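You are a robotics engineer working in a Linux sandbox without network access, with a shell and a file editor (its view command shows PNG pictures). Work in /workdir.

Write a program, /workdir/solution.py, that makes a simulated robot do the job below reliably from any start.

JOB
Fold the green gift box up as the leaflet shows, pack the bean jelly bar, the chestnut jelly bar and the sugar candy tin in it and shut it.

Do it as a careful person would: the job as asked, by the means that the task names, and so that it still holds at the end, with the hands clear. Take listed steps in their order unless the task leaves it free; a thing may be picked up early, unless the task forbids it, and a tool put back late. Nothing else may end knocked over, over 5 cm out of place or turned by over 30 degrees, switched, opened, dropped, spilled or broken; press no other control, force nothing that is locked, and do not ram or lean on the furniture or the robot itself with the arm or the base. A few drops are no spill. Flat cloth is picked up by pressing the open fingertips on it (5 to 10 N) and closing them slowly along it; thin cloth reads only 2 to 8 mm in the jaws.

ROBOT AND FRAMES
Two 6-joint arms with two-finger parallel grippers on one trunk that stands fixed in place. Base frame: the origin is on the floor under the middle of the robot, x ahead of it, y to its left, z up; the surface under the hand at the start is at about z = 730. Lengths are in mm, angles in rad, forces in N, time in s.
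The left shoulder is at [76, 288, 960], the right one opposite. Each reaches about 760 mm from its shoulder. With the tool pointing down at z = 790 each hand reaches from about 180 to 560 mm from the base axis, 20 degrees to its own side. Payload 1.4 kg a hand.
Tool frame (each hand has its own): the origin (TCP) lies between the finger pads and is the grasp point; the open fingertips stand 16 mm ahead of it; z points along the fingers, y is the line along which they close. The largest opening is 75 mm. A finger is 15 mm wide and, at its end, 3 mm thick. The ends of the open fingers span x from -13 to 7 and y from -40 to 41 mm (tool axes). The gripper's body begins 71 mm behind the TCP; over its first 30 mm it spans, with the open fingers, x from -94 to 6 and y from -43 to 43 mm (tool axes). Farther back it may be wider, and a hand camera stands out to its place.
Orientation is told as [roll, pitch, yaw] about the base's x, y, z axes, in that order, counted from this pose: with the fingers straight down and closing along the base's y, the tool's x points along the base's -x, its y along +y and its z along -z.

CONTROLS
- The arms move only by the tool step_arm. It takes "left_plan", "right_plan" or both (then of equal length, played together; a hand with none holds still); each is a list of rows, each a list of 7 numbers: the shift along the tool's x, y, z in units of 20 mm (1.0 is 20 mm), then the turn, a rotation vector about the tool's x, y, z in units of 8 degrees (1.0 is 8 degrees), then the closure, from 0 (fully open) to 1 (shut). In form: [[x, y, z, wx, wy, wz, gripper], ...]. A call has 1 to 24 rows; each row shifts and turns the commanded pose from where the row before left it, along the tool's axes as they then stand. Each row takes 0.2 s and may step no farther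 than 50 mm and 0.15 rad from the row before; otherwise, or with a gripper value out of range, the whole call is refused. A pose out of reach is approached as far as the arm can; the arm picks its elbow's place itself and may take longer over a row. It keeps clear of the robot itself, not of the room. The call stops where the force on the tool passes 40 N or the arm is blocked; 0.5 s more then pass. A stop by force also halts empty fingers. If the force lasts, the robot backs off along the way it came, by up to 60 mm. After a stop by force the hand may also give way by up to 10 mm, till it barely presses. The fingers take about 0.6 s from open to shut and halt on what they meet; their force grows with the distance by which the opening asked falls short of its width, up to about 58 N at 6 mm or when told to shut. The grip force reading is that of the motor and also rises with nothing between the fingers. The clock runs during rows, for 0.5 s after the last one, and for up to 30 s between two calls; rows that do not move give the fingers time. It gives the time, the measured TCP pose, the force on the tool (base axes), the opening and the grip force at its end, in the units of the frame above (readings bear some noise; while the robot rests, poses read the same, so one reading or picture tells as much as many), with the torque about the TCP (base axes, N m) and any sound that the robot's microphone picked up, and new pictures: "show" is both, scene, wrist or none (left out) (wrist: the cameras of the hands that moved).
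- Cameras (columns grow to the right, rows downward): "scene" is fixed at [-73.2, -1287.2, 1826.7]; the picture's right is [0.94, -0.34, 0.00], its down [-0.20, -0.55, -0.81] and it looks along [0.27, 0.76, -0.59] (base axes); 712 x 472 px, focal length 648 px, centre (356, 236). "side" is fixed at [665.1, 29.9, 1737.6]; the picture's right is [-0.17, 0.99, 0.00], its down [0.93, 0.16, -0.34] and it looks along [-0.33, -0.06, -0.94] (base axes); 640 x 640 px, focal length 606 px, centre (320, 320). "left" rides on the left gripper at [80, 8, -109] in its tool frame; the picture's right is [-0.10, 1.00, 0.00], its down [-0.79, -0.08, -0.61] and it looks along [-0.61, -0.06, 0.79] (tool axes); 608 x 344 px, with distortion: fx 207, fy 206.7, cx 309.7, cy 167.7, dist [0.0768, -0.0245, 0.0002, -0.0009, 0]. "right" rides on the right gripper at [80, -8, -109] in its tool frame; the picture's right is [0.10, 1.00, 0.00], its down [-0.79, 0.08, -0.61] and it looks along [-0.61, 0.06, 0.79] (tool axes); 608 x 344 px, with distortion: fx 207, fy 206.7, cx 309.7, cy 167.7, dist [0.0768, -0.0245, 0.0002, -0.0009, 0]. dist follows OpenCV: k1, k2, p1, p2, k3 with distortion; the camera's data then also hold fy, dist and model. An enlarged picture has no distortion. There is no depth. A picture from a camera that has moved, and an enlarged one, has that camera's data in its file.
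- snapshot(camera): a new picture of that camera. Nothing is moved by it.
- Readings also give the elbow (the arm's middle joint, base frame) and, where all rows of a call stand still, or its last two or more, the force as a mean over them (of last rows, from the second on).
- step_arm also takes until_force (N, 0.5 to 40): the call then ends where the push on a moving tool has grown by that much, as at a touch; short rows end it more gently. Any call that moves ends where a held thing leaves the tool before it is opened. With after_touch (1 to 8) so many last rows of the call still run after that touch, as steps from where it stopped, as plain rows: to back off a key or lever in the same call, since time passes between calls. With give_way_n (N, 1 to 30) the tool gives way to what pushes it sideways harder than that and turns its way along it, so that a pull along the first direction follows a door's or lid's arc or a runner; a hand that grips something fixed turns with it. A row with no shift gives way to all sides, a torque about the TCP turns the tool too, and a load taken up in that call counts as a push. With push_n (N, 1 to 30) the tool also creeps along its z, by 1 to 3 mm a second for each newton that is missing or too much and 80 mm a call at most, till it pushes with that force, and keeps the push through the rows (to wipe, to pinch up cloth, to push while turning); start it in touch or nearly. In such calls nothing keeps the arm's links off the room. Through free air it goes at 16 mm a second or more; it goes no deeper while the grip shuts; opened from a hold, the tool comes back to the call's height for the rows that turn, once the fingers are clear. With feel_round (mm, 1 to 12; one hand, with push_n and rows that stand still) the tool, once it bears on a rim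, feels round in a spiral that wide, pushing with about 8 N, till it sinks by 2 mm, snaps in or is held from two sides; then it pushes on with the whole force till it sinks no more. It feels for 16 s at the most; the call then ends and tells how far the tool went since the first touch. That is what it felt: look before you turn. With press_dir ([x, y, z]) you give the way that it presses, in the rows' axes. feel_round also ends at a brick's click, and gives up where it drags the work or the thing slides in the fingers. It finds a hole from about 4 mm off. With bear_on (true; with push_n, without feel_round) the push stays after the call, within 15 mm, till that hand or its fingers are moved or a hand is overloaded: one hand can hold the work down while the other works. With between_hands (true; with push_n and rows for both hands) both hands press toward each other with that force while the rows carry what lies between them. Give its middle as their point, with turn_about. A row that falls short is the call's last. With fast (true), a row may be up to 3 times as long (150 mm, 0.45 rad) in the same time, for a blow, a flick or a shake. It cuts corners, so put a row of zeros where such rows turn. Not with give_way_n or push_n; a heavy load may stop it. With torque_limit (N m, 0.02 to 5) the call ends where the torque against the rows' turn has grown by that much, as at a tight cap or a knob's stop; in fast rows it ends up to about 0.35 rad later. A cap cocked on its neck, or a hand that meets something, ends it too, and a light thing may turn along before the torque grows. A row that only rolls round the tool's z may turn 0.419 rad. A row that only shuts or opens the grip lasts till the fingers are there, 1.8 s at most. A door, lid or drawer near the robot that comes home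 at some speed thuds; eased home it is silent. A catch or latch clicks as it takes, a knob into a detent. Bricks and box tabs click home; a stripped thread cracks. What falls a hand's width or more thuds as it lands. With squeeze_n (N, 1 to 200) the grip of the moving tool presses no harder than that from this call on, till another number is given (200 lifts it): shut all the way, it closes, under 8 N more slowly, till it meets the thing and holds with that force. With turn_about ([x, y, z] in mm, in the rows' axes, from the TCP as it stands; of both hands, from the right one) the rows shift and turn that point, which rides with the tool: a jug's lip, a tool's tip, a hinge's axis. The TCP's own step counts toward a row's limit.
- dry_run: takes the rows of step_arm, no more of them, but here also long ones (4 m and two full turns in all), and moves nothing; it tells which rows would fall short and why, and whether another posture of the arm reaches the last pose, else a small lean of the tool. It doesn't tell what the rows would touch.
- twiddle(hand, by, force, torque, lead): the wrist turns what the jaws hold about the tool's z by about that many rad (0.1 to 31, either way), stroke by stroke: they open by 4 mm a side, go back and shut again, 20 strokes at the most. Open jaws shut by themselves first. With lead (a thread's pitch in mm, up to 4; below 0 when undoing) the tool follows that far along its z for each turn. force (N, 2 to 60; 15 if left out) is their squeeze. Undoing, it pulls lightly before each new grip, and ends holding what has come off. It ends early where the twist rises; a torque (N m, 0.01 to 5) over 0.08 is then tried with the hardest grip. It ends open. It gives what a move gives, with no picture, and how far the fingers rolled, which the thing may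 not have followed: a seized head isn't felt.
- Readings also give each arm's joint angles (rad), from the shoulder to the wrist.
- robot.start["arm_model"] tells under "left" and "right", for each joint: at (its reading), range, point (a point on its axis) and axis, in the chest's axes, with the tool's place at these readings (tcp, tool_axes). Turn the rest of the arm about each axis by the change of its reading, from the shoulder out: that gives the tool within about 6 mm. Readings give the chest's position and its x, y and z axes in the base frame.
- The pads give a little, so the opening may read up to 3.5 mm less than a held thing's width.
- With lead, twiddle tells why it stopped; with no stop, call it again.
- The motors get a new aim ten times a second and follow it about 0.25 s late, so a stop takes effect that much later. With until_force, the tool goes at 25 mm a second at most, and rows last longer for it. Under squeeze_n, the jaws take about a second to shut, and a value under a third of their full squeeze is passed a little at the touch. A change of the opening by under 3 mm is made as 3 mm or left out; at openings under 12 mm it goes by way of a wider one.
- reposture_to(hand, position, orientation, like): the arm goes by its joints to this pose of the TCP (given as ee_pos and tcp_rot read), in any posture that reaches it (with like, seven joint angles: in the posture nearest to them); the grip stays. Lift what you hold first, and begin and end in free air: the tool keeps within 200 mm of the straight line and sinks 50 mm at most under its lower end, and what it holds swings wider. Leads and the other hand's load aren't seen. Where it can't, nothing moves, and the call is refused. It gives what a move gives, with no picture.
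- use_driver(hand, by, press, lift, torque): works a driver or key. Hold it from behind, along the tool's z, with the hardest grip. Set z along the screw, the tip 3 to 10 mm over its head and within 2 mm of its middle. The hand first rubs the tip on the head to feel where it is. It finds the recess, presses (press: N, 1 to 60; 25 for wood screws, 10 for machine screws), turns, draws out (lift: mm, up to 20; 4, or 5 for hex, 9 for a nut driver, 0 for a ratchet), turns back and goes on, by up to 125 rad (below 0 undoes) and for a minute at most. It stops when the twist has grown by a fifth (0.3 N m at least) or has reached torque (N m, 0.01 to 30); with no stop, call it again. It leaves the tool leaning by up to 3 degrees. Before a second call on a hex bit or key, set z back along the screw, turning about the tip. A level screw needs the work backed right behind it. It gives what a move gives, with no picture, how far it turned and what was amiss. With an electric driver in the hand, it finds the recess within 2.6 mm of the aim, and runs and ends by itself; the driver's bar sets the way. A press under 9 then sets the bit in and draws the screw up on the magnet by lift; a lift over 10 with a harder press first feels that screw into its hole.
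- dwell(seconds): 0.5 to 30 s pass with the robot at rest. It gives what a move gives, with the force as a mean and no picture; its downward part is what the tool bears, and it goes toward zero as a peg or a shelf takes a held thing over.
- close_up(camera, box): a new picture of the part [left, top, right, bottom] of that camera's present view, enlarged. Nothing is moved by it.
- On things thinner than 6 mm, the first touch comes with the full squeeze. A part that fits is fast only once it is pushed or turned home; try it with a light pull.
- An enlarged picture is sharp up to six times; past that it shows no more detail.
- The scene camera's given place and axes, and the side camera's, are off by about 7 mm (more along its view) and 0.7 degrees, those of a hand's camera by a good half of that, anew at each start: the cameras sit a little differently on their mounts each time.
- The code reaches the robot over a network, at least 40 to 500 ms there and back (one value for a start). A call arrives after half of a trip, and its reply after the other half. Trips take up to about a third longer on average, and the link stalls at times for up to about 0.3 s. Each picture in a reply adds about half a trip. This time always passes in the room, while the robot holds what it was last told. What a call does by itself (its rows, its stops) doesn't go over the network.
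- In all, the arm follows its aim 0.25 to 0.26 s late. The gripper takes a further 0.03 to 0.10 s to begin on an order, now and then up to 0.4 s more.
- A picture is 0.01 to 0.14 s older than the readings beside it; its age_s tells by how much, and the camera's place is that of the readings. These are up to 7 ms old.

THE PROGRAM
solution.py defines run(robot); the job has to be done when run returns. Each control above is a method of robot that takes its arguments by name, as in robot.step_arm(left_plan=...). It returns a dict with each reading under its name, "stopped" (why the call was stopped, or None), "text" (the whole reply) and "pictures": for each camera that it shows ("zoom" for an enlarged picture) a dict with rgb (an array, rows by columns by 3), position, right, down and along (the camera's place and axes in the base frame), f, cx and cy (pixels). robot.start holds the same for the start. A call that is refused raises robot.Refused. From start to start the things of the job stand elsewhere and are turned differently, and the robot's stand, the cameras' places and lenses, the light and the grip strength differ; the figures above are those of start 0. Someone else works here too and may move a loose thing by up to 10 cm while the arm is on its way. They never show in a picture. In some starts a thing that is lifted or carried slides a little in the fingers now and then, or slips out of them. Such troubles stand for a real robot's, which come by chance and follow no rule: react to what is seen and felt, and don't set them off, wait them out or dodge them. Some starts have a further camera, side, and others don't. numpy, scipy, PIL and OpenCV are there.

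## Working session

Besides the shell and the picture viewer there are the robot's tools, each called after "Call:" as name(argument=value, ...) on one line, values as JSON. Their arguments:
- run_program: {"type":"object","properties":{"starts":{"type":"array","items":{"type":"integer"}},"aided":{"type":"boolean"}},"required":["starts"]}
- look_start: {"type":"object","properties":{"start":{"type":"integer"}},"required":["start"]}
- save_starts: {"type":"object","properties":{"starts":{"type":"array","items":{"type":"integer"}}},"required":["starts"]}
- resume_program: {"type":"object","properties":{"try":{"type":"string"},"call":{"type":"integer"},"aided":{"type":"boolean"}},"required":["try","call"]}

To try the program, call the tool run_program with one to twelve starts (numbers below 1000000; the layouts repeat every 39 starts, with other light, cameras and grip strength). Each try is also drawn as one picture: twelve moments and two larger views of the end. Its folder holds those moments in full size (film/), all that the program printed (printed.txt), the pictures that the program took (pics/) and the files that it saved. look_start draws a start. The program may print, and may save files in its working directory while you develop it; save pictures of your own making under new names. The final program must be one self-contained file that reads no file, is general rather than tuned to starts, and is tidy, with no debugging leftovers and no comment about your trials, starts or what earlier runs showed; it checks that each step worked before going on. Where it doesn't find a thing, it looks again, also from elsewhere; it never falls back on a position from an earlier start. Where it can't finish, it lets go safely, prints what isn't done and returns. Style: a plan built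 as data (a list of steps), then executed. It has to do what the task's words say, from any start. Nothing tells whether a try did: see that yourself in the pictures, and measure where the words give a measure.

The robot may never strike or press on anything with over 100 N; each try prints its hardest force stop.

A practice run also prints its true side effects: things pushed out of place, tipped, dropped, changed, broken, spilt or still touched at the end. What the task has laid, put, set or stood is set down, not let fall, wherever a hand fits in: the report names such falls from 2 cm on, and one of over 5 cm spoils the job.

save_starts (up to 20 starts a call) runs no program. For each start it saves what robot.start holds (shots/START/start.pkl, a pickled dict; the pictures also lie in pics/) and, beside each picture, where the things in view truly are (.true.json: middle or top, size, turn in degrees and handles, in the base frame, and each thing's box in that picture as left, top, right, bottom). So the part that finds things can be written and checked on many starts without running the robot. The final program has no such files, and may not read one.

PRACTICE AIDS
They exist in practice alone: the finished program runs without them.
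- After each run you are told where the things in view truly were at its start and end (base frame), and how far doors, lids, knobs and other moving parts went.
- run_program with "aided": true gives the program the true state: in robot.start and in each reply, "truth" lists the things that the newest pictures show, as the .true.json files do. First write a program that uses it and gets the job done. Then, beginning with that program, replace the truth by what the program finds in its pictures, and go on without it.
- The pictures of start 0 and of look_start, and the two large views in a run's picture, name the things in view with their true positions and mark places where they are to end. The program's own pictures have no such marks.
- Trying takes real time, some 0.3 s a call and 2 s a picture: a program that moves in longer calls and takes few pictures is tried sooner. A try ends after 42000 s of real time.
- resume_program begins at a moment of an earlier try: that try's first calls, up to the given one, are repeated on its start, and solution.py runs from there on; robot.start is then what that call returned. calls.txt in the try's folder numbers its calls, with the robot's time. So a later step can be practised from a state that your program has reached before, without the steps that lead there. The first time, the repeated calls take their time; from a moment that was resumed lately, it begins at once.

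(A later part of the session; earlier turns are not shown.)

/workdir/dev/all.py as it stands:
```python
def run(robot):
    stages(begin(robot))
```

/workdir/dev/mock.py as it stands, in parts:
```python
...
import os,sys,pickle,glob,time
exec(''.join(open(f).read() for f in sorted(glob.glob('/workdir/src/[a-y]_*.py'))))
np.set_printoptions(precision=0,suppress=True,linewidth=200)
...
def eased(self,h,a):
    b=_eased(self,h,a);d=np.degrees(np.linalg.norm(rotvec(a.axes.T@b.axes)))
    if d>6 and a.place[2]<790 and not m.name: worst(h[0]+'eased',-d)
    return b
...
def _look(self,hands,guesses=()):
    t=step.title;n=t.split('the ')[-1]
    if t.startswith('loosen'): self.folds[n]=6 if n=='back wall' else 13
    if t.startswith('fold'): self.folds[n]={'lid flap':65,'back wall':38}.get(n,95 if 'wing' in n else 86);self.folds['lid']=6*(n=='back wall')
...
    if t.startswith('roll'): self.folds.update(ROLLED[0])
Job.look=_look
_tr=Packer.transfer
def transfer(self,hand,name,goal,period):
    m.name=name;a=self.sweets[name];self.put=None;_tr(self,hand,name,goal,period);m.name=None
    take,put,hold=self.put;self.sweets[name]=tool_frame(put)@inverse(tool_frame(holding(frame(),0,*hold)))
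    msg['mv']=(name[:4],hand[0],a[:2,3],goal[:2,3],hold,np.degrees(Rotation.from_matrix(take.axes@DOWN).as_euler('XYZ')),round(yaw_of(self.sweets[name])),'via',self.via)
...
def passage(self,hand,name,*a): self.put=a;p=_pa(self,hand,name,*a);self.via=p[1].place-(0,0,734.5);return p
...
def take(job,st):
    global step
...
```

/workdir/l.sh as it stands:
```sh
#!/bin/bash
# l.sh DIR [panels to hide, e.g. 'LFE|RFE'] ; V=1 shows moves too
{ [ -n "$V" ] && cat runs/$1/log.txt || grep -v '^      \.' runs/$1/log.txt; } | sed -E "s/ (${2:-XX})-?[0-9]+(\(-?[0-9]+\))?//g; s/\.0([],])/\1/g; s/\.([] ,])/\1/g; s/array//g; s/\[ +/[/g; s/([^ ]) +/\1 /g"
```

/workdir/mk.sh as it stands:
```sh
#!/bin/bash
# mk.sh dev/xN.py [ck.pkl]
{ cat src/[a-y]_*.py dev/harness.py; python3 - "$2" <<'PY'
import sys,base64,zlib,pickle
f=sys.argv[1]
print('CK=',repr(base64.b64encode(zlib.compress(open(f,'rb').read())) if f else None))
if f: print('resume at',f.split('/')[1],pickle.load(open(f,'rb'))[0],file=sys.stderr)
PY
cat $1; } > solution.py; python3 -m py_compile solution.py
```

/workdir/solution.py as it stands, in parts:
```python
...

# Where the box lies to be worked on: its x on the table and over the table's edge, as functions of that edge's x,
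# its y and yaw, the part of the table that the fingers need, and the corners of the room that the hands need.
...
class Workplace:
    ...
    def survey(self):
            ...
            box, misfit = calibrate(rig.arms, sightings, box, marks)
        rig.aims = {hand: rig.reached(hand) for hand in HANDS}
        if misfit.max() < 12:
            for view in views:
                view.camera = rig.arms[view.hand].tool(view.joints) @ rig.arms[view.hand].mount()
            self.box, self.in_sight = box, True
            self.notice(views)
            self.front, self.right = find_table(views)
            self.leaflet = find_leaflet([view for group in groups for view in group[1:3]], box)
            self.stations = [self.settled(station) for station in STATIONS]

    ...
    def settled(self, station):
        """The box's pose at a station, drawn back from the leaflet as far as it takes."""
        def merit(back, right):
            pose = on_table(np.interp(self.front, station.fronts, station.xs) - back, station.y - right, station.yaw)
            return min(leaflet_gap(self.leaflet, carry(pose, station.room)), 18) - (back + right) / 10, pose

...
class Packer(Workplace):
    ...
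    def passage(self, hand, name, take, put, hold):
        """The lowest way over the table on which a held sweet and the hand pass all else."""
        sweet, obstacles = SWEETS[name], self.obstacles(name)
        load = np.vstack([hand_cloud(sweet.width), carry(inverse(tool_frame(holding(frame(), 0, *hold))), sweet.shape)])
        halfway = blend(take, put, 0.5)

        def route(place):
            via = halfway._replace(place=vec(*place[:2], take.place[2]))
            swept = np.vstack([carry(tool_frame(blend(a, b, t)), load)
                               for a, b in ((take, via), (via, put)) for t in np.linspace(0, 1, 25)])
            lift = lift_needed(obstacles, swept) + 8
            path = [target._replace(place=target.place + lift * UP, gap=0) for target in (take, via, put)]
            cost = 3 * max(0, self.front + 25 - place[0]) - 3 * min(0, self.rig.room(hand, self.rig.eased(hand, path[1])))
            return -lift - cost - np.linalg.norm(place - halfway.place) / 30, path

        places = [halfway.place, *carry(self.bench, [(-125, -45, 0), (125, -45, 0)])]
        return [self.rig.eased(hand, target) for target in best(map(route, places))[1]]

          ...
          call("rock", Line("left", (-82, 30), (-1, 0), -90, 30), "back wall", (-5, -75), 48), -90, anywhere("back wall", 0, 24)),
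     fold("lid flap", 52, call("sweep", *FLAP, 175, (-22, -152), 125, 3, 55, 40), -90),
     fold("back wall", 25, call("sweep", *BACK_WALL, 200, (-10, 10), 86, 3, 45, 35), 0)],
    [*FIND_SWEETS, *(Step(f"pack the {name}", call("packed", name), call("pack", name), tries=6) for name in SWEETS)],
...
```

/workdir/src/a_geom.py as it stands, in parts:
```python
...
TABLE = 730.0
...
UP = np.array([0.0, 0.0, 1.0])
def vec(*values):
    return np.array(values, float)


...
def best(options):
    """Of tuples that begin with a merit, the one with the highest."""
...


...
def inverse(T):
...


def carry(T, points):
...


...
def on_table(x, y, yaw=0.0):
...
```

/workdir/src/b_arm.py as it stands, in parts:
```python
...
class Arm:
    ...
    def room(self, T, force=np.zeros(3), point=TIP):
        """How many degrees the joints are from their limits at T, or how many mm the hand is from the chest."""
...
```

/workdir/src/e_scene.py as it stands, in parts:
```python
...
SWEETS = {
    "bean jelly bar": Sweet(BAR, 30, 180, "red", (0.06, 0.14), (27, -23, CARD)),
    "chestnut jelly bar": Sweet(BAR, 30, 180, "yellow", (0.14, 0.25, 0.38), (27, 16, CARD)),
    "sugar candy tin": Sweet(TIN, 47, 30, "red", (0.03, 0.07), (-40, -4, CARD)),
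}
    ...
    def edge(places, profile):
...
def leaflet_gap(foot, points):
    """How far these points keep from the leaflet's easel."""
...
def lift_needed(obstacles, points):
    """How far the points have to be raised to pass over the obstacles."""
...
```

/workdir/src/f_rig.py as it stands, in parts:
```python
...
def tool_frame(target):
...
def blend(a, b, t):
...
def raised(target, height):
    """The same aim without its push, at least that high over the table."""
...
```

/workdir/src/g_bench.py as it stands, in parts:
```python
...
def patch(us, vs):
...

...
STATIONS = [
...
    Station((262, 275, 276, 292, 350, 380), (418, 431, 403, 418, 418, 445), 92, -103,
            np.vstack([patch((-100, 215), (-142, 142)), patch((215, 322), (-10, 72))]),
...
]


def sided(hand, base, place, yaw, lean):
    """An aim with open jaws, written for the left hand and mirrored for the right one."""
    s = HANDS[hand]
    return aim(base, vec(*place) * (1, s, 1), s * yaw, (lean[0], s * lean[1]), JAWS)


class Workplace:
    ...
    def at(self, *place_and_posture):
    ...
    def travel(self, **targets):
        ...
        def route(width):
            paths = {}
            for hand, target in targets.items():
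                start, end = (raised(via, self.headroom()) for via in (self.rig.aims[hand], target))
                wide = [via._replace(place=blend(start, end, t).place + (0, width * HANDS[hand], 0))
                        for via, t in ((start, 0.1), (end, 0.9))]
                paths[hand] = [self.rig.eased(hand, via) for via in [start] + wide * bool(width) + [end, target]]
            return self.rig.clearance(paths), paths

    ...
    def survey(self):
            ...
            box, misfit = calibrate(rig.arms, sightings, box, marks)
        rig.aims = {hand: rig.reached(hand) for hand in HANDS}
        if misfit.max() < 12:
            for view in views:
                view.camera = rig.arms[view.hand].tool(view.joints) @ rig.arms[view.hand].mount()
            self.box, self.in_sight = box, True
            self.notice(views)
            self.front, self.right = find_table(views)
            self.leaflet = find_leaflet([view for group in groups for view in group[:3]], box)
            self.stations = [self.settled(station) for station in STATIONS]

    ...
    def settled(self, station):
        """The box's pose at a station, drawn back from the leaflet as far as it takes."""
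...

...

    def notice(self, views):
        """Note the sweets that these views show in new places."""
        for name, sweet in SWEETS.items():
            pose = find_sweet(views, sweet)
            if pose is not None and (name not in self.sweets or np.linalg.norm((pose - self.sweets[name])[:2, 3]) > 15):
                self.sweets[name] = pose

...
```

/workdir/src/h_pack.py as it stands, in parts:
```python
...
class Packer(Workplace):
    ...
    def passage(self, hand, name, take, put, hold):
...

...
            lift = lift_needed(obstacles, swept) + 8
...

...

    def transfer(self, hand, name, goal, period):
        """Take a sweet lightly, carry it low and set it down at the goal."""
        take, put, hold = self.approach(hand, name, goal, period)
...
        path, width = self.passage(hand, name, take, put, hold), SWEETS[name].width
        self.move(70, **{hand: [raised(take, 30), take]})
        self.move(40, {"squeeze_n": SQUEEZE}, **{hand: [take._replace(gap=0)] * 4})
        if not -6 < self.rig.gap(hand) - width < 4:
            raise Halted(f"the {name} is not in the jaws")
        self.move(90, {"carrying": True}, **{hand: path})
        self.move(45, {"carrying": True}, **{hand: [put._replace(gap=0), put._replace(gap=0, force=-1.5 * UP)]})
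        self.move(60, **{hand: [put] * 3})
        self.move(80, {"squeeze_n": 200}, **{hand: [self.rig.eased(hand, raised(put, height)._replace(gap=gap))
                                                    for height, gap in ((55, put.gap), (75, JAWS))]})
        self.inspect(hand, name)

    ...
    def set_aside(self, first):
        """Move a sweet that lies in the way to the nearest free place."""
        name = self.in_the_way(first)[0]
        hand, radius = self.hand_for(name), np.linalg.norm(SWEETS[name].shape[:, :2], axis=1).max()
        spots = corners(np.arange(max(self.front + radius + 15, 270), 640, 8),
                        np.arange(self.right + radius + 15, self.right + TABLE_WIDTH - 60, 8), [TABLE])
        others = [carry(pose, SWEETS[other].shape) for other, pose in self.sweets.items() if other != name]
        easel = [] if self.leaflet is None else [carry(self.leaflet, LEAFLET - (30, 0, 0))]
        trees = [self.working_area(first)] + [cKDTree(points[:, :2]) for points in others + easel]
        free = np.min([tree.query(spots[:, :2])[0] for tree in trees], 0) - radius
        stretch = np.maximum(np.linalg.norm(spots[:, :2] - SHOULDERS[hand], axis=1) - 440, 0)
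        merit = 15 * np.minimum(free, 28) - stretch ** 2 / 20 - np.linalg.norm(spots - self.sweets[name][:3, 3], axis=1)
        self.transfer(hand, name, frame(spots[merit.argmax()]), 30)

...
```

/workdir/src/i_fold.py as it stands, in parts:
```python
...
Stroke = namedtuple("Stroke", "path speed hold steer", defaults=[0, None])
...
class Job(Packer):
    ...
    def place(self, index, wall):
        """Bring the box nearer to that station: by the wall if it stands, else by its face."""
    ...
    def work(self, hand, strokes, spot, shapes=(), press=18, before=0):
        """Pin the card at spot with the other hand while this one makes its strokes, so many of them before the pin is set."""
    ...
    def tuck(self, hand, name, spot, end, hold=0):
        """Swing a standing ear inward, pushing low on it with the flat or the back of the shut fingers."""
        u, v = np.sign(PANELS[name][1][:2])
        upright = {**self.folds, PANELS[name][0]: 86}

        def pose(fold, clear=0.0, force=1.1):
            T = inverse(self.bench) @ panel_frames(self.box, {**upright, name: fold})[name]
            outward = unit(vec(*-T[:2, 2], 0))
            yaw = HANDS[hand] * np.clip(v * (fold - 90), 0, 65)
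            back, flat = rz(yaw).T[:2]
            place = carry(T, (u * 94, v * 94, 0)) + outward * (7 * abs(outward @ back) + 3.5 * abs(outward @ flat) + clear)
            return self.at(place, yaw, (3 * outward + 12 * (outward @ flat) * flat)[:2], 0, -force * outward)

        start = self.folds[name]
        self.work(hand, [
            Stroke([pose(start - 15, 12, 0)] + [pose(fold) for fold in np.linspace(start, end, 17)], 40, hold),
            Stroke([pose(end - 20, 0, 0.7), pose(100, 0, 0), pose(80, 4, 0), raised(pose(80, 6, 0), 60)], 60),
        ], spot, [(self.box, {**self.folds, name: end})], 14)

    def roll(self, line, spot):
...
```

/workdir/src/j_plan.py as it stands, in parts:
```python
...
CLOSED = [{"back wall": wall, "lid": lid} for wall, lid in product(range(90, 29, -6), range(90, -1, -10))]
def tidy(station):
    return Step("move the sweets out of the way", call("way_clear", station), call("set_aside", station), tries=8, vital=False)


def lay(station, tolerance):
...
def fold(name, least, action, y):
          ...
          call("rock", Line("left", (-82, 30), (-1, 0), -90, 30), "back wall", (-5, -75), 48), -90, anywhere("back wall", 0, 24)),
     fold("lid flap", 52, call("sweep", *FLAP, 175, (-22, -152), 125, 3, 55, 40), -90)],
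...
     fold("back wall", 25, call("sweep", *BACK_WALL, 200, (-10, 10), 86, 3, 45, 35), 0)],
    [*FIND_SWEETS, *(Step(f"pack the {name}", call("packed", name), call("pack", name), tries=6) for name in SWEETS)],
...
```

```bash
cd /workdir && cat > dev/ed.py <<'E'
def sub(f,*pairs):
    import glob
    p=glob.glob(f'/workdir/src/{f}*.py')[0] if '/' not in f else '/workdir/'+f;s=open(p).read()
    for a,b in zip(pairs[::2],pairs[1::2]):
        if isinstance(a,tuple):
            assert s.count(a[0])==1,(s.count(a[0]),a[0]);i=s.index(a[0]);j=s.index(a[1],i+1) if a[1] else len(s);s=s[:i]+b+s[j:]
        else:
            assert s.count(a)==1,(s.count(a),a);s=s.replace(a,b)
    open(p,'w').write(s)
E
python3 - <<'E'
exec(open('dev/ed.py').read())
sub('g',('# Where the box lies to be worked on','def sided'),'''# A place where the box is worked on. Its x is given against that of the table's front edge, so that the flaps on the
# near side lie either well on the table or well over its edge. The fingers need the area of the table, the hands
# need the room; to find it in front of the leaflet, the place may go back, go right and turn by the leeway.
Station = namedtuple("Station", "fronts xs y yaw area room leeway")
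STATIONS = [
    Station((256, 275, 276, 290, 325, 380), (386, 405, 376, 386, 392, 430), 76, -76, patch((-190, 115), (-158, 158)),
            vec((80, 120, 0), (-20, 246, 100), (-51, 247, 105), (-111, 212, 88), (-142, 184, 85)), (35, 130, 0)),
    Station((262, 275, 276, 292, 350, 380), (418, 431, 403, 418, 418, 445), 92, -103,
            np.vstack([patch((-100, 215), (-142, 142)), patch((215, 322), (-10, 72))]),
            vec((12, 148, 98), (-60, 85, 0)), (35, 100, 0)),
    Station((262, 275, 276, 292, 350, 380), (418, 431, 403, 418, 418, 445), 92, -103, patch((-100, 250), (-115, 115)),
            vec((-60, 85, 0), (-184, 136, 106), (-250, 136, 117)), (40, 60, 24)),
]


''',('        def merit(back, right):','    def notice'),'''        def merit(back, right, twist):
            pose = on_table(np.interp(self.front, station.fronts, station.xs) - back, station.y - right, station.yaw + twist)
            return min(leaflet_gap(self.leaflet, carry(pose, station.room)), 16) - (back + right + twist) / 15, pose

        return best(merit(*shift) for shift in product(*(np.linspace(0, limit, 9) for limit in station.leeway)))[1]

''','for view in group[1:3]], box)','for view in group[:3]], box)')
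sub('h',('        halfway = blend(take, put, 0.5)','    def transfer'),'''
        def route(vias):
            line = [take, *vias, put]
            swept = np.vstack([carry(tool_frame(blend(a, b, t)), load) for a, b in zip(line, line[1:]) for t in np.linspace(0, 1, 30)])
            lift = lift_needed(obstacles, swept) + 8
            path = [self.rig.eased(hand, target._replace(place=target.place + lift * UP, gap=0)) for target in line]
            risk = sum(max(0, self.front + 25 - via.place[0], -self.rig.room(hand, via)) for via in path)
            length = sum(np.linalg.norm(b.place - a.place) for a, b in zip(line, line[1:]))
            return -lift - 10 * risk - length / 10, path

        start = carry(inverse(self.bench), take.place)[1]
        detours = [[self.at((x, y, take.place[2] - TABLE), yaw) for y in (max(start, -230), -40)]
                   for x, yaw in ((-140, 90), (130, 0)) if start < -60]
        return best(map(route, [[]] + detours))[1]

''','''        path, width = self.passage(hand, name, take, put, hold), SWEETS[name].width
''','''        take, put = self.rig.eased(hand, take), self.rig.eased(hand, put)
        path, width = self.passage(hand, name, take, put, hold), SWEETS[name].width
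''')
sub('j','''125, 3, 55, 40), -90),
     fold("back wall"''','''125, 3, 55, 40), -90)],
    [tidy(2), lay(2, 14),
     fold("back wall"''')
sub('dev/mock.py',"    if t.startswith('roll')","    if t.startswith('shut'): self.folds.update(CLOSED[0])\n    if t.startswith('roll')")
E
export OMP_NUM_THREADS=1 OPENBLAS_NUM_THREADS=1; time (echo 0 2 3 4 5 7 9 11 13 16 18 | xargs -n1 -P2 sh -c 'python3 dev/mock.py $0 > tmp/m$0.txt 2>&1'); for s in 0 2 3 4 5 7 9 11 13 16 18; do cat tmp/m$s.txt; done | grep -v '^t \|back ea.*{reased: (-..)}$\|right side.*{skel: (12.)}$' | sed -E 's/ t[0-9]+ cpu[0-9]//; s/move the sweets out of/aside/; s/pack the [a-z ]*/pack /; s/array//g'
```

```text
== 0 front 266.0 stations [([396.,  76.]), ([422.,  92.]), ([422.,  92.])]
aside {mv: (bean l [330 121] [329 329] (0 0) [ -0  0 -29] 0 via [326 329  8])}
aside {mv: (ches l [416 88] [441 353] (0 0) [ -0  0 -92] 0 via [438 353  8])}
loosen the right side  {skel: (117)}
pack {mv: (bean l [329 329] [443 64] (0 0) [-0 0 0] -13 via [440 64 52])}
pack {mv: (ches l [441 353] [452 102] (0 0) [-0 0 0] -13 via [449 102 51])}
pack {mv: (suga r [ 476 -327] [382 97] (-12 0) [ 2 -12  9] -13 via [ 497 -161  50])}
== 2 front 154.0 stations [([351.,  76.]), ([418.,  92.]), ([418.,  92.])]
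aside {mv: (bean l [242 275] [270 397] (28 0) [ 11 26 -25] 0 via [267 397  8])}
fold the right side    {reased: (-10)}
fold the right front e {leased: (-20)}
pack {mv: (bean l [270 397] [443 67] (0 20) [-0 0 0] -4 via [460 66 51])}
pack {mv: (ches l [366 347] [446 106] (0 0) [-0 0 -3] -4 via [443 106 51])}
pack {mv: (suga r [ 247 -147] [378 91] (-12 0) [12 -3 74] -4 via [ 262 -128  51])}
== 3 front 302.0 stations [([388.,  76.]), ([418.,  92.]), ([418.,  92.])]
aside {mv: (bean l [452 251] [413 349] (0 0) [ -0  0 -31] 0 via [410 349  8])}
aside {mv: (suga r [ 453 -110] [ 516 -212] (0 0) [-0 0 13] 0 via [ 514 -212  8])}
pack {mv: (bean l [413 349] [439 64] (0 0) [-0 0 0] -13 via [436 64 52])}
pack {mv: (ches l [578 278] [448 102] (0 0) [-0 0 90] -13 via [445 102 52])}
pack {mv: (suga r [ 516 -212] [378 97] (-12 0) [ -0 -12  0] -13 via [ 493 -161  50])}
== 4 front 186.0 stations [([386.,  76.]), ([418.,  92.]), ([418.,  92.])]
aside {lq: (-5 [-16 23 136 22 -0 35] [275 213 742]) mv: (bean l [290 17] [270 313] (0 0) [ -0  0 -63] 60 via [268 310  8])}
aside {mv: (ches l [407 241] [398 345] (0 0) [ -0  0 -51] 0 via [395 345  8])}
aside {mv: (suga r [ 265 -148] [ 270 -288] (15 0) [-3 15 12] 0 via [ 267 -288  8])}
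pack {mv: (bean l [270 313] [439 64] (0 0) [-0 0 60] -13 via [436 64 52])}
pack {mv: (ches l [398 345] [448 102] (0 0) [-0 0 0] -13 via [445 102 51])}
pack {hands: (9) mv: (suga r [ 270 -288] [378 97] (-12 0) [12 0 90] -13 via [ 230 -101  51])}
== 5 front 294.0 stations [([387.,  76.]), ([418.,  92.]), ([418.,  92.])]
aside {mv: (ches l [532 248] [565 301] (0 0) [ -0  0 -55] 90 via [565 298  8])}
aside {mv: (suga r [ 545 -151] [ 524 -204] (0 0) [ -0  0 -82] 0 via [ 522 -204  8])}
pack {mv: (bean l [460 349] [439 64] (0 0) [ -0  0 -31] -13 via [436 64 52])}
pack {mv: (ches l [565 301] [448 102] (0 0) [-0 0 90] -13 via [445 102 52])}
pack {mv: (suga r [ 524 -204] [378 97] (-12 0) [ -0 -12  0] -13 via [ 493 -161  50])}
== 7 front 202.0 stations [([386.,  76.]), ([418.,  92.]), ([418.,  92.])]
aside {mv: (bean l [511 124] [462 361] (0 0) [-0 0 68] 0 via [459 361  8])}
aside {mv: (ches l [281 44] [270 313] (15 0) [-4 14 17] 0 via [267 313  8])}
pack {mv: (bean l [462 361] [439 64] (0 0) [-0 0 0] -13 via [436 64 52])}
pack {mv: (ches l [270 313] [448 102] (0 20) [-0 0 0] -13 via [464 98 52])}
pack {hands: (9) mv: (suga r [ 308 -317] [378 97] (-12 0) [ 7 -10 37] -13 via [ 230 -101  51])}
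== 9 front 130.0 stations [([382.,  11.]), ([414.,  92.]), ([418.,  92.])]
aside {mv: (ches l [306 262] [310 293] (0 0) [ -0  0 -43] 0 via [307 293  8])}
aside {mv: (suga r [ 313 -154] [ 270 -212] (0 0) [-0 0 -4] 60 via [ 268 -214  8])}
loosen the left side   {skel: (150)}
loosen the right side  {skel: (140)}
fold the left front ea {lleaf: (13)}
fold the right front e {leased: (-35)}
pack {lsweet: (2) mv: (bean l [195 269] [443 67] (28 20) [ 3 35 -26] -4 via [460 66 65])}
pack {mv: (ches l [310 293] [446 106] (0 -20) [-0 0 0] -4 via [423 108 52])}
pack {mv: (suga r [ 270 -212] [378 91] (-12 0) [12 0 90] -4 via [ 262 -128  51])}
== 11 front 150.0 stations [([351.,  76.]), ([409.,  92.]), ([418.,  92.])]
aside {mv: (bean l [414 216] [374 349] (0 0) [-0 0 71] 0 via [371 349  8])}
aside {mv: (ches l [215 100] [270 325] (28 20) [-6 27 14] -30 via [285 316 10])}
loosen the left side   {skel: (150)}
fold the right side    {reased: (-10)}
fold the right front e {leased: (-20)}
pack {mv: (bean l [374 349] [445 69] (0 0) [-0 0 0] -1 via [442 69 52])}
pack {lleaf: (13) mv: (ches l [270 325] [445 108] (0 20) [ -0  0 -30] -1 via [462 107 51])}
pack {rq: (-28 [ 12  9 140 32 -8 -30] [ 256 -259 786]) mv: (suga r [ 247 -331] [378 89] (-12 0) [-12 -2 -78] -1 via [ 274 -136  51])}
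== 13 front 194.0 stations [([386.,  76.]), ([418.,  92.]), ([418.,  92.])]
aside {mv: (suga r [445 -83] [ 518 -208] (0 0) [-0 0 -8] 0 via [ 515 -208  8])}
pack {mv: (bean l [381 411] [439 64] (0 0) [-0 0 37] -13 via [436 64 51])}
pack {mv: (ches l [314 320] [448 102] (0 0) [-0 0 21] -13 via [445 102 52])}
pack {mv: (suga r [ 518 -208] [378 97] (-12 0) [ -0 -12  0] -13 via [ 493 -161  50])}
== 16 front 158.0 stations [([386., -54.]), ([418.,  92.]), ([398.,  70.])]
aside {mv: (suga r [ 350 -218] [ 270 -256] (0 0) [ -0  0 -14] 60 via [ 268 -258  8])}
loosen the right side  {leased: (-15) skel: (139)}
fold the right front e {leased: (-35) lq: (-21 [-56 25 129 20 10 135] [256  4 756])}
pack {mv: (bean l [241 302] [427 49] (0 20) [-18 15 -28] 5 via [444 50 51])}
pack {lleaf: (11) mv: (ches l [401 359] [424 88] (0 0) [-0 0 9] 5 via [421 88 51])}
pack {mv: (suga r [ 270 -256] [359 62] (0 0) [-0 0 60] 5 via [ 279 -172  47])}
== 18 front 346.0 stations [([407.,  76.]), ([418.,  92.]), ([418.,  92.])]
aside {mv: (suga l [410  6] [384 320] (0 0) [-0 0 6] 0 via [382 320 10])}
lay the box within rea {reased: (-10)}
pack {mv: (bean l [633 344] [439 64] (-24 0) [ 13 -22 55] -13 via [436 64 51])}
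pack {mv: (ches l [511 438] [448 102] (0 0) [ -0  0 -48] -13 via [445 102 51])}
pack {mv: (suga l [384 320] [378 97] (0 0) [-0 0 0] -13 via [375 98 52])}
real	2m14.572s
user	4m3.870s
sys	0m5.414s
```

```bash
cd /workdir && python3 - <<'E'
exec(open('dev/ed.py').read())
sub('i','''        def pose(fold, clear=0.0, force=1.1):
''','''        def pose(most, fold, clear=0.0, force=1.1):
''','np.clip(v * (fold - 90), 0, 65)','np.clip(v * (fold - 90), 0, most)',
('        start = self.folds[name]\n        self.work(hand','        ], spot, [(self.box, {**self.folds, name: end})], 14)'),'''        start = self.folds[name]
        most = max((65, 55, 45, 35), key=lambda most: min(self.rig.room(hand, pose(most, start)), 0))
        self.work(hand, [
            Stroke([pose(most, start - 15, 12, 0)] + [pose(most, fold) for fold in np.linspace(start, end, 17)], 40, hold),
            Stroke([pose(most, end - 20, 0, 0.7), pose(most, 100, 0, 0), pose(most, 80, 4, 0), raised(pose(most, 80, 6, 0), 60)], 60),
''')
sub('h','''            path = [self.rig.eased(hand, target._replace(place=target.place + lift * UP, gap=0)) for target in line]
''','''            path = [take] + [blend(a, b, t) for a, b in zip(line, line[1:]) for t in (0.35, 0.65, 1)]
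            path = [self.rig.eased(hand, target._replace(place=target.place + lift * UP, gap=0)) for target in path]
''','risk = sum(','risk = max(','radius + 15, 270)','radius + 15, 290)')
sub('g','''                        for via, t in ((start, 0.1), (end, 0.9))]
                paths[hand] = [self.rig.eased(hand, via) for via in [start] + wide * bool(width) + [end, target]]''','''                        for via, t in ((start, 0.1), (end, 0.9))] if width else [blend(start, end, 0.5)]
                paths[hand] = [self.rig.eased(hand, via) for via in (start, *wide, end, target)]''')
E
python3 dev/mock.py 16 last=3 && ./mk.sh dev/all.py
```

```text
== 16 front 158.0 stations [array([386., -54.]), array([418.,  92.]), array([398.,  70.])]
move the sweets out of t21 cpu1 {mv: (suga r [ 350 -218] [ 290 -264] (0 0) [ -0  0 -14] 0 via [ 326 -233  8])}
loosen the right side  t96 cpu1 {leased: (-15) skel: (139)}
fold the right front e t240 cpu1 {leased: (-10)}
fold the left back ear t271 cpu1 {reased: (-10)}
t 301
```

Call:
run_program(starts=[7,13,18,16], aided=true)

```text
start 7: the program ran to its end; ended at 1266 s after 483 calls; force stops 0; side effects: none; picture: runs/070_start7/film.png
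truly, at the start (base frame, mm): green gift box middle [347.0, -119.0, 731.0], turned -110.0 degrees; bean jelly bar middle [508.0, 128.0, 739.0], turned 68.0 degrees; green gift box inside top [348.0, -120.0, 733.0], turned -110.0 degrees; chestnut jelly bar middle [278.0, 48.0, 739.0], turned -164.0 degrees; sugar candy tin middle [305.0, -313.0, 739.0], turned -144.0 degrees; green gift box right side middle [311.0, -215.0, 731.0], turned to 0.0 degrees (shut 90.0, open 0.0); green gift box left front ear middle [306.0, 4.0, 731.0], turned to -0.0 degrees (shut 90.0, open 0.0); green gift box right back ear middle [385.0, -242.0, 731.0], turned to 0.0 degrees (shut 90.0, open 0.0); green gift box right front ear middle [235.0, -187.0, 731.0], turned to -0.0 degrees (shut 90.0, open 0.0); green gift box back wall middle [421.0, -147.0, 731.0], turned to -0.0 degrees (shut 90.0, open 0.0); green gift box inner wall middle [227.0, -75.0, 731.0], turned to 0.0 degrees (shut 90.0, open 0.0); green gift box wall top middle [249.0, -83.0, 731.0], turned to -0.0 degrees (shut 90.0, open 0.0); green gift box left side middle [382.0, -24.0, 731.0], turned to 0.0 degrees (shut 90.0, open 0.0); green gift box front wall middle [272.0, -92.0, 731.0], turned to -0.0 degrees (shut 90.0, open 0.0); green gift box right lid wing middle [462.0, -260.0, 731.0], turned to 0.0 degrees (shut 90.0, open 0.0); green gift box lid middle [491.0, -173.0, 731.0], turned to -0.0 degrees (shut 90.0, open 0.0)
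truly, at the end (base frame, mm): green gift box middle [420.0, 102.0, 731.0], turned 167.0 degrees; bean jelly bar middle [436.0, 358.0, 739.0], turned 0.0 degrees; green gift box inside top [420.0, 101.0, 733.0], turned 167.0 degrees; chestnut jelly bar middle [292.0, 327.0, 739.0], turned -180.0 degrees; sugar candy tin middle [305.0, -313.0, 739.0], turned -144.0 degrees; green gift box wall top middle [433.0, 157.0, 773.0], turned to 89.3 degrees (shut 90.0, open 0.0); green gift box lid flap middle [378.0, -76.0, 809.0], turned to 73.0 degrees (shut 90.0, open 0.0); green gift box left lid wing middle [461.0, -49.0, 776.0], turned to 98.4 degrees (shut 90.0, open 0.0); green gift box left back ear middle [463.0, 34.0, 751.0], turned to 87.6 degrees (shut 90.0, open 0.0); green gift box front wall middle [434.0, 160.0, 752.0], turned to 89.3 degrees (shut 90.0, open 0.0); green gift box inner wall middle [433.0, 153.0, 752.0], turned to 89.7 degrees (shut 90.0, open 0.0); green gift box right front ear middle [379.0, 170.0, 752.0], turned to 89.5 degrees (shut 90.0, open 0.0); green gift box lid middle [387.0, -38.0, 763.0], turned to 35.2 degrees (shut 90.0, open 0.0); green gift box back wall middle [402.0, 25.0, 732.0], turned to 0.0 degrees (shut 90.0, open 0.0); green gift box left front ear middle [487.0, 144.0, 751.0], turned to 89.5 degrees (shut 90.0, open 0.0); green gift box left side middle [499.0, 83.0, 752.0], turned to 91.1 degrees (shut 90.0, open 0.0)
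truly, parts that move: green gift box right side turns from 90 (shut) to 0 (open) degrees: 0 at the start, 0 to 145.4 on the way, 88.9 at the end; green gift box left front ear turns from 90 (shut) to 0 (open) degrees: -0 at the start, -11.3 to 154.6 on the way, 89.5 at the end; green gift box right back ear turns from 90 (shut) to 0 (open) degrees: 0 at the start, -26.6 to 144 on the way, 73.3 at the end; green gift box right front ear turns from 90 (shut) to 0 (open) degrees: -0 at the start, -26.7 to 144.9 on the way, 89.5 at the end; green gift box back wall turns from 90 (shut) to 0 (open) degrees: -0 at the start, -0.8 to 13.7 on the way, 0 at the end; green gift box inner wall turns from 90 (shut) to 0 (open) degrees: 0 at the start, 0 to 108.2 on the way, 89.7 at the end; green gift box wall top turns from 90 (shut) to 0 (open) degrees: -0 at the start, -0 to 96.9 on the way, 89.3 at the end; green gift box left side turns from 90 (shut) to 0 (open) degrees: 0 at the start, 0 to 139.7 on the way, 91.1 at the end
[ WARN:0@59.015] global loadsave.cpp:1063 imwrite_ Unsupported depth image for selected encoder is fallbacked to CV_8U.
FAILED fold the back wall

start 13: the program ran to its end; ended at 1137 s after 443 calls; force stops 0; side effects: none; picture: runs/070_start13/film.png
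truly, at the start (base frame, mm): green gift box middle [377.0, 131.0, 731.0], turned -117.0 degrees; bean jelly bar middle [386.0, 407.0, 739.0], turned 37.0 degrees; green gift box inside top [378.0, 131.0, 733.0], turned -117.0 degrees; chestnut jelly bar middle [319.0, 316.0, 739.0], turned 21.0 degrees; sugar candy tin middle [450.0, -87.0, 739.0], turned -8.0 degrees; green gift box right side middle [330.0, 40.0, 731.0], turned to 0.0 degrees (shut 90.0, open 0.0); green gift box right front ear middle [258.0, 77.0, 731.0], turned to -0.0 degrees (shut 90.0, open 0.0); green gift box left front ear middle [350.0, 259.0, 731.0], turned to -0.0 degrees (shut 90.0, open 0.0); green gift box right back ear middle [401.0, 5.0, 731.0], turned to 0.0 degrees (shut 90.0, open 0.0); green gift box inner wall middle [263.0, 189.0, 731.0], turned to 0.0 degrees (shut 90.0, open 0.0); green gift box front wall middle [305.0, 167.0, 731.0], turned to -0.0 degrees (shut 90.0, open 0.0); green gift box wall top middle [284.0, 178.0, 731.0], turned to -0.0 degrees (shut 90.0, open 0.0); green gift box left side middle [423.0, 223.0, 731.0], turned to 0.0 degrees (shut 90.0, open 0.0); green gift box back wall middle [448.0, 95.0, 731.0], turned to -0.0 degrees (shut 90.0, open 0.0); green gift box right lid wing middle [475.0, -21.0, 731.0], turned to 0.0 degrees (shut 90.0, open 0.0); green gift box left back ear middle [493.0, 187.0, 731.0], turned to 0.0 degrees (shut 90.0, open 0.0)
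truly, at the end (base frame, mm): green gift box middle [422.0, 92.0, 731.0], turned 167.0 degrees; bean jelly bar middle [386.0, 407.0, 739.0], turned 37.0 degrees; green gift box inside top [421.0, 91.0, 733.0], turned 167.0 degrees; chestnut jelly bar middle [319.0, 316.0, 739.0], turned 21.0 degrees; sugar candy tin middle [521.0, -203.0, 739.0], turned 6.0 degrees; green gift box wall top middle [434.0, 147.0, 773.0], turned to 90.0 degrees (shut 90.0, open 0.0); green gift box left lid wing middle [465.0, -61.0, 776.0], turned to 91.3 degrees (shut 90.0, open 0.0); green gift box lid flap middle [380.0, -90.0, 807.0], turned to 69.9 degrees (shut 90.0, open 0.0); green gift box right front ear middle [379.0, 159.0, 752.0], turned to 89.5 degrees (shut 90.0, open 0.0); green gift box front wall middle [435.0, 150.0, 752.0], turned to 89.3 degrees (shut 90.0, open 0.0); green gift box inner wall middle [433.0, 143.0, 752.0], turned to 89.0 degrees (shut 90.0, open 0.0); green gift box left back ear middle [466.0, 24.0, 752.0], turned to 86.8 degrees (shut 90.0, open 0.0); green gift box lid middle [389.0, -50.0, 762.0], turned to 30.8 degrees (shut 90.0, open 0.0); green gift box left front ear middle [489.0, 134.0, 752.0], turned to 89.5 degrees (shut 90.0, open 0.0); green gift box right side middle [342.0, 110.0, 752.0], turned to 89.0 degrees (shut 90.0, open 0.0); green gift box back wall middle [404.0, 14.0, 732.0], turned to 1.9 degrees (shut 90.0, open 0.0)
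truly, parts that move: green gift box right side turns from 90 (shut) to 0 (open) degrees: 0 at the start, 0 to 143.8 on the way, 89 at the end; green gift box right front ear turns from 90 (shut) to 0 (open) degrees: -0 at the start, -22.3 to 145.5 on the way, 89.5 at the end; green gift box left front ear turns from 90 (shut) to 0 (open) degrees: -0 at the start, -10.3 to 150.7 on the way, 89.5 at the end; green gift box right back ear turns from 90 (shut) to 0 (open) degrees: 0 at the start, -22.2 to 145.7 on the way, 76.1 at the end; green gift box inner wall turns from 90 (shut) to 0 (open) degrees: 0 at the start, 0 to 101.6 on the way, 89 at the end; green gift box front wall turns from 90 (shut) to 0 (open) degrees: -0 at the start, -0 to 90.3 on the way, 89.3 at the end; green gift box wall top turns from 90 (shut) to 0 (open) degrees: -0 at the start, -0 to 97.6 on the way, 90 at the end; green gift box left side turns from 90 (shut) to 0 (open) degrees: 0 at the start, 0 to 139.2 on the way, 89.6 at the end
[ WARN:0@58.649] global loadsave.cpp:1063 imwrite_ Unsupported depth image for selected encoder is fallbacked to CV_8U.
FAILED fold the back wall

start 18: the program ran to its end; ended at 950 s after 365 calls; force stops 0; side effects: none; picture: runs/070_start18/film.png
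truly, at the start (base frame, mm): green gift box middle [522.0, 157.0, 731.0], turned -135.0 degrees; bean jelly bar middle [632.0, 342.0, 739.0], turned -128.0 degrees; green gift box inside top [523.0, 155.0, 733.0], turned -135.0 degrees; chestnut jelly bar middle [510.0, 436.0, 739.0], turned 132.0 degrees; sugar candy tin middle [409.0, 4.0, 739.0], turned -54.0 degrees; green gift box inner wall middle [432.0, 247.0, 731.0], turned to 0.0 degrees (shut 90.0, open 0.0); green gift box wall top middle [449.0, 230.0, 731.0], turned to -0.0 degrees (shut 90.0, open 0.0); green gift box front wall middle [466.0, 213.0, 731.0], turned to -0.0 degrees (shut 90.0, open 0.0); green gift box left front ear middle [537.0, 286.0, 731.0], turned to -0.0 degrees (shut 90.0, open 0.0); green gift box right front ear middle [392.0, 143.0, 731.0], turned to -0.0 degrees (shut 90.0, open 0.0); green gift box right side middle [450.0, 85.0, 731.0], turned to 0.0 degrees (shut 90.0, open 0.0); green gift box left side middle [595.0, 229.0, 731.0], turned to 0.0 degrees (shut 90.0, open 0.0); green gift box right back ear middle [506.0, 29.0, 731.0], turned to 0.0 degrees (shut 90.0, open 0.0); green gift box right lid wing middle [567.0, -19.0, 731.0], turned to 0.0 degrees (shut 90.0, open 0.0); green gift box back wall middle [578.0, 100.0, 731.0], turned to -0.0 degrees (shut 90.0, open 0.0); green gift box left back ear middle [650.0, 172.0, 731.0], turned to 0.0 degrees (shut 90.0, open 0.0)
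truly, at the end (base frame, mm): green gift box middle [410.0, 76.0, 732.0], turned -166.0 degrees; bean jelly bar middle [632.0, 342.0, 739.0], turned -128.0 degrees; green gift box inside top [410.0, 74.0, 733.0], turned -166.0 degrees; chestnut jelly bar middle [510.0, 436.0, 739.0], turned 132.0 degrees; sugar candy tin middle [516.0, -208.0, 739.0], turned -42.0 degrees; green gift box wall top middle [396.0, 130.0, 772.0], turned to 91.9 degrees (shut 90.0, open 0.0); green gift box inner wall middle [397.0, 126.0, 752.0], turned to 87.1 degrees (shut 90.0, open 0.0); green gift box front wall middle [395.0, 133.0, 752.0], turned to 89.3 degrees (shut 90.0, open 0.0); green gift box left front ear middle [450.0, 144.0, 752.0], turned to 89.5 degrees (shut 90.0, open 0.0); green gift box right front ear middle [342.0, 116.0, 752.0], turned to 89.5 degrees (shut 90.0, open 0.0); green gift box left side middle [489.0, 96.0, 752.0], turned to 89.5 degrees (shut 90.0, open 0.0); green gift box lid middle [448.0, -74.0, 732.0], turned to 0.0 degrees (shut 90.0, open 0.0); green gift box right back ear middle [367.0, -5.0, 752.0], turned to 59.4 degrees (shut 90.0, open 0.0); green gift box right side middle [331.0, 55.0, 752.0], turned to 89.5 degrees (shut 90.0, open 0.0); green gift box back wall middle [430.0, -1.0, 732.0], turned to -0.0 degrees (shut 90.0, open 0.0); green gift box left back ear middle [481.0, 35.0, 752.0], turned to 86.7 degrees (shut 90.0, open 0.0)
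truly, parts that move: green gift box inner wall turns from 90 (shut) to 0 (open) degrees: 0 at the start, 0 to 109.1 on the way, 87.1 at the end; green gift box wall top turns from 90 (shut) to 0 (open) degrees: -0 at the start, -0 to 94.2 on the way, 91.9 at the end; green gift box front wall turns from 90 (shut) to 0 (open) degrees: -0 at the start, -0 to 90.6 on the way, 89.3 at the end; green gift box left front ear turns from 90 (shut) to 0 (open) degrees: -0 at the start, -12.1 to 149.3 on the way, 89.5 at the end; green gift box right front ear turns from 90 (shut) to 0 (open) degrees: -0 at the start, -27.9 to 149.2 on the way, 89.5 at the end; green gift box right side turns from 90 (shut) to 0 (open) degrees: 0 at the start, -1.7 to 146.2 on the way, 89.5 at the end; green gift box left side turns from 90 (shut) to 0 (open) degrees: 0 at the start, 0 to 140.1 on the way, 89.5 at the end; green gift box right back ear turns from 90 (shut) to 0 (open) degrees: 0 at the start, -27.9 to 144.8 on the way, 59.4 at the end
[ WARN:0@59.250] global loadsave.cpp:1063 imwrite_ Unsupported depth image for selected encoder is fallbacked to CV_8U.
FAILED roll the front wall in

start 16: the program ran to its end; ended at 1002 s after 377 calls; force stops 0; side effects: none; picture: runs/070_start16/film.png
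truly, at the start (base frame, mm): green gift box middle [322.0, 27.0, 731.0], turned -109.0 degrees; bean jelly bar middle [241.0, 302.0, 739.0], turned 149.0 degrees; green gift box inside top [324.0, 26.0, 733.0], turned -109.0 degrees; chestnut jelly bar middle [401.0, 359.0, 739.0], turned -171.0 degrees; sugar candy tin middle [350.0, -218.0, 739.0], turned 16.0 degrees; green gift box right side middle [290.0, -70.0, 731.0], turned to 0.0 degrees (shut 90.0, open 0.0); green gift box right front ear middle [213.0, -44.0, 731.0], turned to -0.0 degrees (shut 90.0, open 0.0); green gift box front wall middle [247.0, 52.0, 731.0], turned to -0.0 degrees (shut 90.0, open 0.0); green gift box right back ear middle [365.0, -95.0, 731.0], turned to 0.0 degrees (shut 90.0, open 0.0); green gift box wall top middle [224.0, 60.0, 731.0], turned to -0.0 degrees (shut 90.0, open 0.0); green gift box left front ear middle [278.0, 149.0, 731.0], turned to -0.0 degrees (shut 90.0, open 0.0); green gift box inner wall middle [202.0, 67.0, 731.0], turned to 0.0 degrees (shut 90.0, open 0.0); green gift box back wall middle [398.0, 1.0, 731.0], turned to -0.0 degrees (shut 90.0, open 0.0); green gift box left side middle [355.0, 123.0, 731.0], turned to 0.0 degrees (shut 90.0, open 0.0); green gift box right lid wing middle [441.0, -111.0, 731.0], turned to 0.0 degrees (shut 90.0, open 0.0); green gift box lid middle [469.0, -23.0, 731.0], turned to -0.0 degrees (shut 90.0, open 0.0)
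truly, at the end (base frame, mm): green gift box middle [386.0, -38.0, 732.0], turned -166.0 degrees; bean jelly bar middle [241.0, 302.0, 739.0], turned 149.0 degrees; green gift box inside top [387.0, -40.0, 733.0], turned -166.0 degrees; chestnut jelly bar middle [401.0, 359.0, 739.0], turned -171.0 degrees; sugar candy tin middle [579.0, -260.0, 739.0], turned 91.0 degrees; green gift box wall top middle [372.0, 16.0, 772.0], turned to 91.9 degrees (shut 90.0, open 0.0); green gift box front wall middle [372.0, 19.0, 752.0], turned to 89.3 degrees (shut 90.0, open 0.0); green gift box inner wall middle [373.0, 12.0, 752.0], turned to 87.1 degrees (shut 90.0, open 0.0); green gift box left front ear middle [427.0, 30.0, 752.0], turned to 89.5 degrees (shut 90.0, open 0.0); green gift box right front ear middle [318.0, 2.0, 752.0], turned to 89.5 degrees (shut 90.0, open 0.0); green gift box left side middle [465.0, -18.0, 752.0], turned to 89.3 degrees (shut 90.0, open 0.0); green gift box right back ear middle [344.0, -108.0, 752.0], turned to 87.8 degrees (shut 90.0, open 0.0); green gift box lid middle [424.0, -188.0, 732.0], turned to 0.1 degrees (shut 90.0, open 0.0); green gift box left back ear middle [457.0, -79.0, 752.0], turned to 87.3 degrees (shut 90.0, open 0.0); green gift box back wall middle [406.0, -116.0, 732.0], turned to 0.0 degrees (shut 90.0, open 0.0); green gift box right side middle [307.0, -58.0, 752.0], turned to 89.7 degrees (shut 90.0, open 0.0)
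truly, parts that move: green gift box right side turns from 90 (shut) to 0 (open) degrees: 0 at the start, -0.1 to 144.3 on the way, 89.7 at the end; green gift box right front ear turns from 90 (shut) to 0 (open) degrees: -0 at the start, -23.5 to 143.5 on the way, 89.5 at the end; green gift box front wall turns from 90 (shut) to 0 (open) degrees: -0 at the start, -0 to 90.4 on the way, 89.3 at the end; green gift box right back ear turns from 90 (shut) to 0 (open) degrees: 0 at the start, -23.4 to 149.9 on the way, 87.8 at the end; green gift box wall top turns from 90 (shut) to 0 (open) degrees: -0 at the start, -0 to 92.5 on the way, 91.9 at the end; green gift box left front ear turns from 90 (shut) to 0 (open) degrees: -0 at the start, -10 to 149.4 on the way, 89.5 at the end; green gift box inner wall turns from 90 (shut) to 0 (open) degrees: 0 at the start, 0 to 108.9 on the way, 87.1 at the end; green gift box back wall turns from 90 (shut) to 0 (open) degrees: -0 at the start, -0.4 to 10.7 on the way, 0 at the end
[ WARN:0@57.969] global loadsave.cpp:1063 imwrite_ Unsupported depth image for selected encoder is fallbacked to CV_8U.
FAILED roll the front wall in
```

```bash
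cd /workdir; ./l.sh 070_start7 | cut -c1-170
```

```text
> find the box @0 t0
  table 202.0 -450.0 leaflet (([596, 212]), -4) box [350 -123] -20 stations [([386, 76]), ([418, 92]), ([418, 92])] [([282, 45]), ([307, -317])]
> find the bean jelly bar @26 t45
> move the sweets out of the way @29 t53
  sweet 31 chest [279 44] 15 bench [131.7 124.2] (([1.5, -3.8]), -1, 0, 739.0)
  sweet 38 chest [295 325] 0 bench [400.6 207.3] (([3.4, -1.8]), 0, 0, 739.0)
> move the sweets out of the way @38 t74
  sweet 40 bean [512 124] 67 bench [287.1 -65.6] (([3.6, -4.4]), -1, 0, 739.0)
  sweet 47 bean [441 356] 0 bench [480 81.5] (([5.1, -2.3]), 0, 0, 739.0)
> lay the box within reach @47 t96
  look 55 508/7 [331 42] -45 d[5 -4]-0 t0 
> lay the box within reach @55 t115
  look 62 534/7 [364 71] -62 d[4 -4]-0 t0 
> lay the box within reach @62 t129
  look 69 539/9 [376 77] -68 d[5 -4]-0 t0 
> lay the box within reach @69 t142
  look 76 542/6 [377 77] -69 d[4 -4]-0 t0 
> lay the box within reach @76 t154
  look 83 545/4 [379 77] -70 d[5 -4]-0 t0 
> lay the box within reach @83 t166
  look 90 545/6 [379 77] -70 d[5 -4]-0 t0 
> lay the box within reach @90 t178
  look 97 543/6 [380 77] -71 d[4 -4]-0 t0 
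> loosen the left side @97 t190
  look 106 548/10 [381 78] -71 d[5 -3]-0 t0 LS12
> loosen the right side @106 t218
   !! 108 right hand out of reach, approached as far as the arm can: row 9 (row 9: the arm would meet the robot's body; short by 7.0 mm and 0.017 rad)
  look 116 590/9 [389 75] -76 d[4 -3]-0 t0 LS13 RS4(11)
> loosen the right side @116 t245
  look 126 536/5 [389 75] -76 d[4 -3]-0 t0 LS13(16) RS14
> fold the left side @126 t275
  look 148 525/16 [391 76] -76 d[5 -3]0 t0 LS84 RS12
> fold the right side @148 t329
  look 173 513/60 [392 76] -76 d[5 -3]0 t0 LS85 RS87 RFE1(-12) RBE3(-12)
> fold the left front ear @173 t391
  look 183 527/69 [391 76] -76 d[4 -3]0 t0 LS78 LFE91 RS87 RFE4(-12) RBE5(-12)
> fold the right front ear @183 t421
  look 193 588/57 [392 76] -76 d[5 -3]0 t0 LS77 LFE90 RS82 RFE84 RBE5(-12)
> fold the left back ear @193 t452
  look 203 572/61 [392 75] -76 d[5 -4]0 t0 LS76 LFE90 LBE88 RS81 RFE84 RBE6(-12)
> fold the right back ear @203 t485
  look 213 590/50 [392 76] -76 d[5 -3]0 t0 LS75 LFE90 LBE88 RS83 RFE84 RBE84
> loosen the front wall @213 t516
  look 226 564/73 [392 75] -76 d[5 -3]0 t0 FW12 LS76 LFE90 LBE88 RS87 RFE84 RBE83(68)
> fold the left side @226 t553
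  look 235 576/66 [392 76] -76 d[5 -2]0 t0 FW12 LS85 LFE89 LBE87 RS88 RFE84 RBE82(68)
> roll the front wall in @235 t575
   !! 242 stopped in row 9 (left hand): the held thing left the tool; the commanded pose is now the measured one
   !! 257 heard: click, click
  look 266 390/69 [437 85] -75 d[5 -3]-0 t0 FW90 WT50(94) IW49(85) LS91 LFE89 LBE87 RS90 RFE84(90) RBE81(68)
> lay the box within reach @266 t670
  look 276 424/95 [390 76] -75 d[4 -3]1 t0 FW89 WT48(94) IW48(85) LS91 LFE89 LBE87 RS91 RFE85(90) RBE78(68)
> roll the front wall in @276 t694
  look 300 439/54 [394 75] -76 d[5 -3]0 t0 FW89 WT49(94) IW48(85) LS91 LFE89 LBE86 RS92 RFE85(90) RBE75(69)
> roll the front wall in @300 t774
  look 324 423/39 [398 75] -76 d[4 -3]0 t0 FW89 WT90(94) IW90(85) LS91 LFE89 LBE86 RS92 RFE85(90) RBE73(70)
> lay the box within reach @324 t853
  look 334 359/29 [419 93] -103 d[4 -2]0 t0 FW89 WT90(94) IW90(85) LS91 LFE89 LBE86 RS92 RFE85(90) RBE70
> loosen the left lid wing @334 t877
  look 343 425/48 [423 94] -104 d[4 -2]0 t0 FW88 WT90(94) IW90(85) LS91 LFE89 LBE88 LW16 RS92 RFE85(90) RBE69 RW3
> loosen the right lid wing @343 t905
  look 356 418/48 [423 94] -103 d[5 -3]-0 t0 FW86(89) WT90(94) IW90(85) LS92 LFE89 LBE89 LW15 RS92 RFE85(90) RBE69 RW12
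> fold the left lid wing @356 t938
  look 373 411/54 [423 94] -103 d[5 -2]-0 t0 FW85(89) WT90(94) IW90(85) LS92 LFE89 LBE89 LW100 RS92 RFE85(90) RBE68 RW13
> fold the right lid wing @373 t981
  look 390 414/60 [423 95] -103 d[5 -2]-0 t0 FW85(89) WT90(94) IW89(85) LS93 LFE89 LBE89 LW100 RS92 RFE85(90) RBE68 RW55
> fold the right lid wing @390 t1027
  look 403 390/70 [423 95] -103 d[5 -2]-0 t0 FW86(89) WT90(94) IW89(85) LS93 LFE89 LBE88 LW100 RS92 RFE85(90) RBE68 RW92
> loosen the back wall @403 t1064
  look 416 383/70 [425 95] -104 d[5 -3]0 t0 FW86(89) WT89 IW89 LID5(8) LS93 LFE89 LBE89 LW101 RS92 RFE85(90) RBE70 RW92
> fold the lid flap @416 t1096
  look 429 318/92 [424 95] -103 d[5 -3]-0 t0 FW85(89) WT89 IW89 LID5 FLAP78(72) LS92 LFE89 LBE89 LW102(98) RS92 RFE85(90) RBE72 RW93
> fold the back wall @429 t1128
  look 442 251/137 [424 97] -104 d[4 -3]0 t0 FW85(89) WT89 IW89 BW12(0) LID8(27) FLAP79(73) LS92 LFE89 LBE88 LW101(98) RS90 RFE86(90) RBE74 RW91
> fold the back wall @442 t1162
  look 455 257/100 [425 100] -103 d[5 -2]-0 t0 FW85(89) WT89 IW89 BW13(0) LID12(32) FLAP81(73) LS92 LFE89 LBE88 LW100 RS90 RFE85(90) RBE74 RW89
> fold the back wall @455 t1196
  look 468 261/111 [425 100] -103 d[5 -2]-0 t0 FW85(89) WT90 IW89 BW12(0) LID15(35) FLAP81(73) LS92 LFE89 LBE88 LW100 RS90 RFE86(90) RBE74 RW89
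> fold the back wall @468 t1230
  look 481 267/102 [425 100] -103 d[5 -2]-0 t0 FW85(89) WT90 IW89 BW11(0) LID17(35) FLAP81(73) LS92 LFE89 LBE87 LW100 RS90 RFE86(90) RBE74 RW88
FAILED fold the back wall
END @481 t1264
  zoom 483 ([420, 102, 731], 257, 0) RFE90 FW89 WT89 IW90 LS91 LID35 LFE90 FLAP73 LBE88 LW98
```

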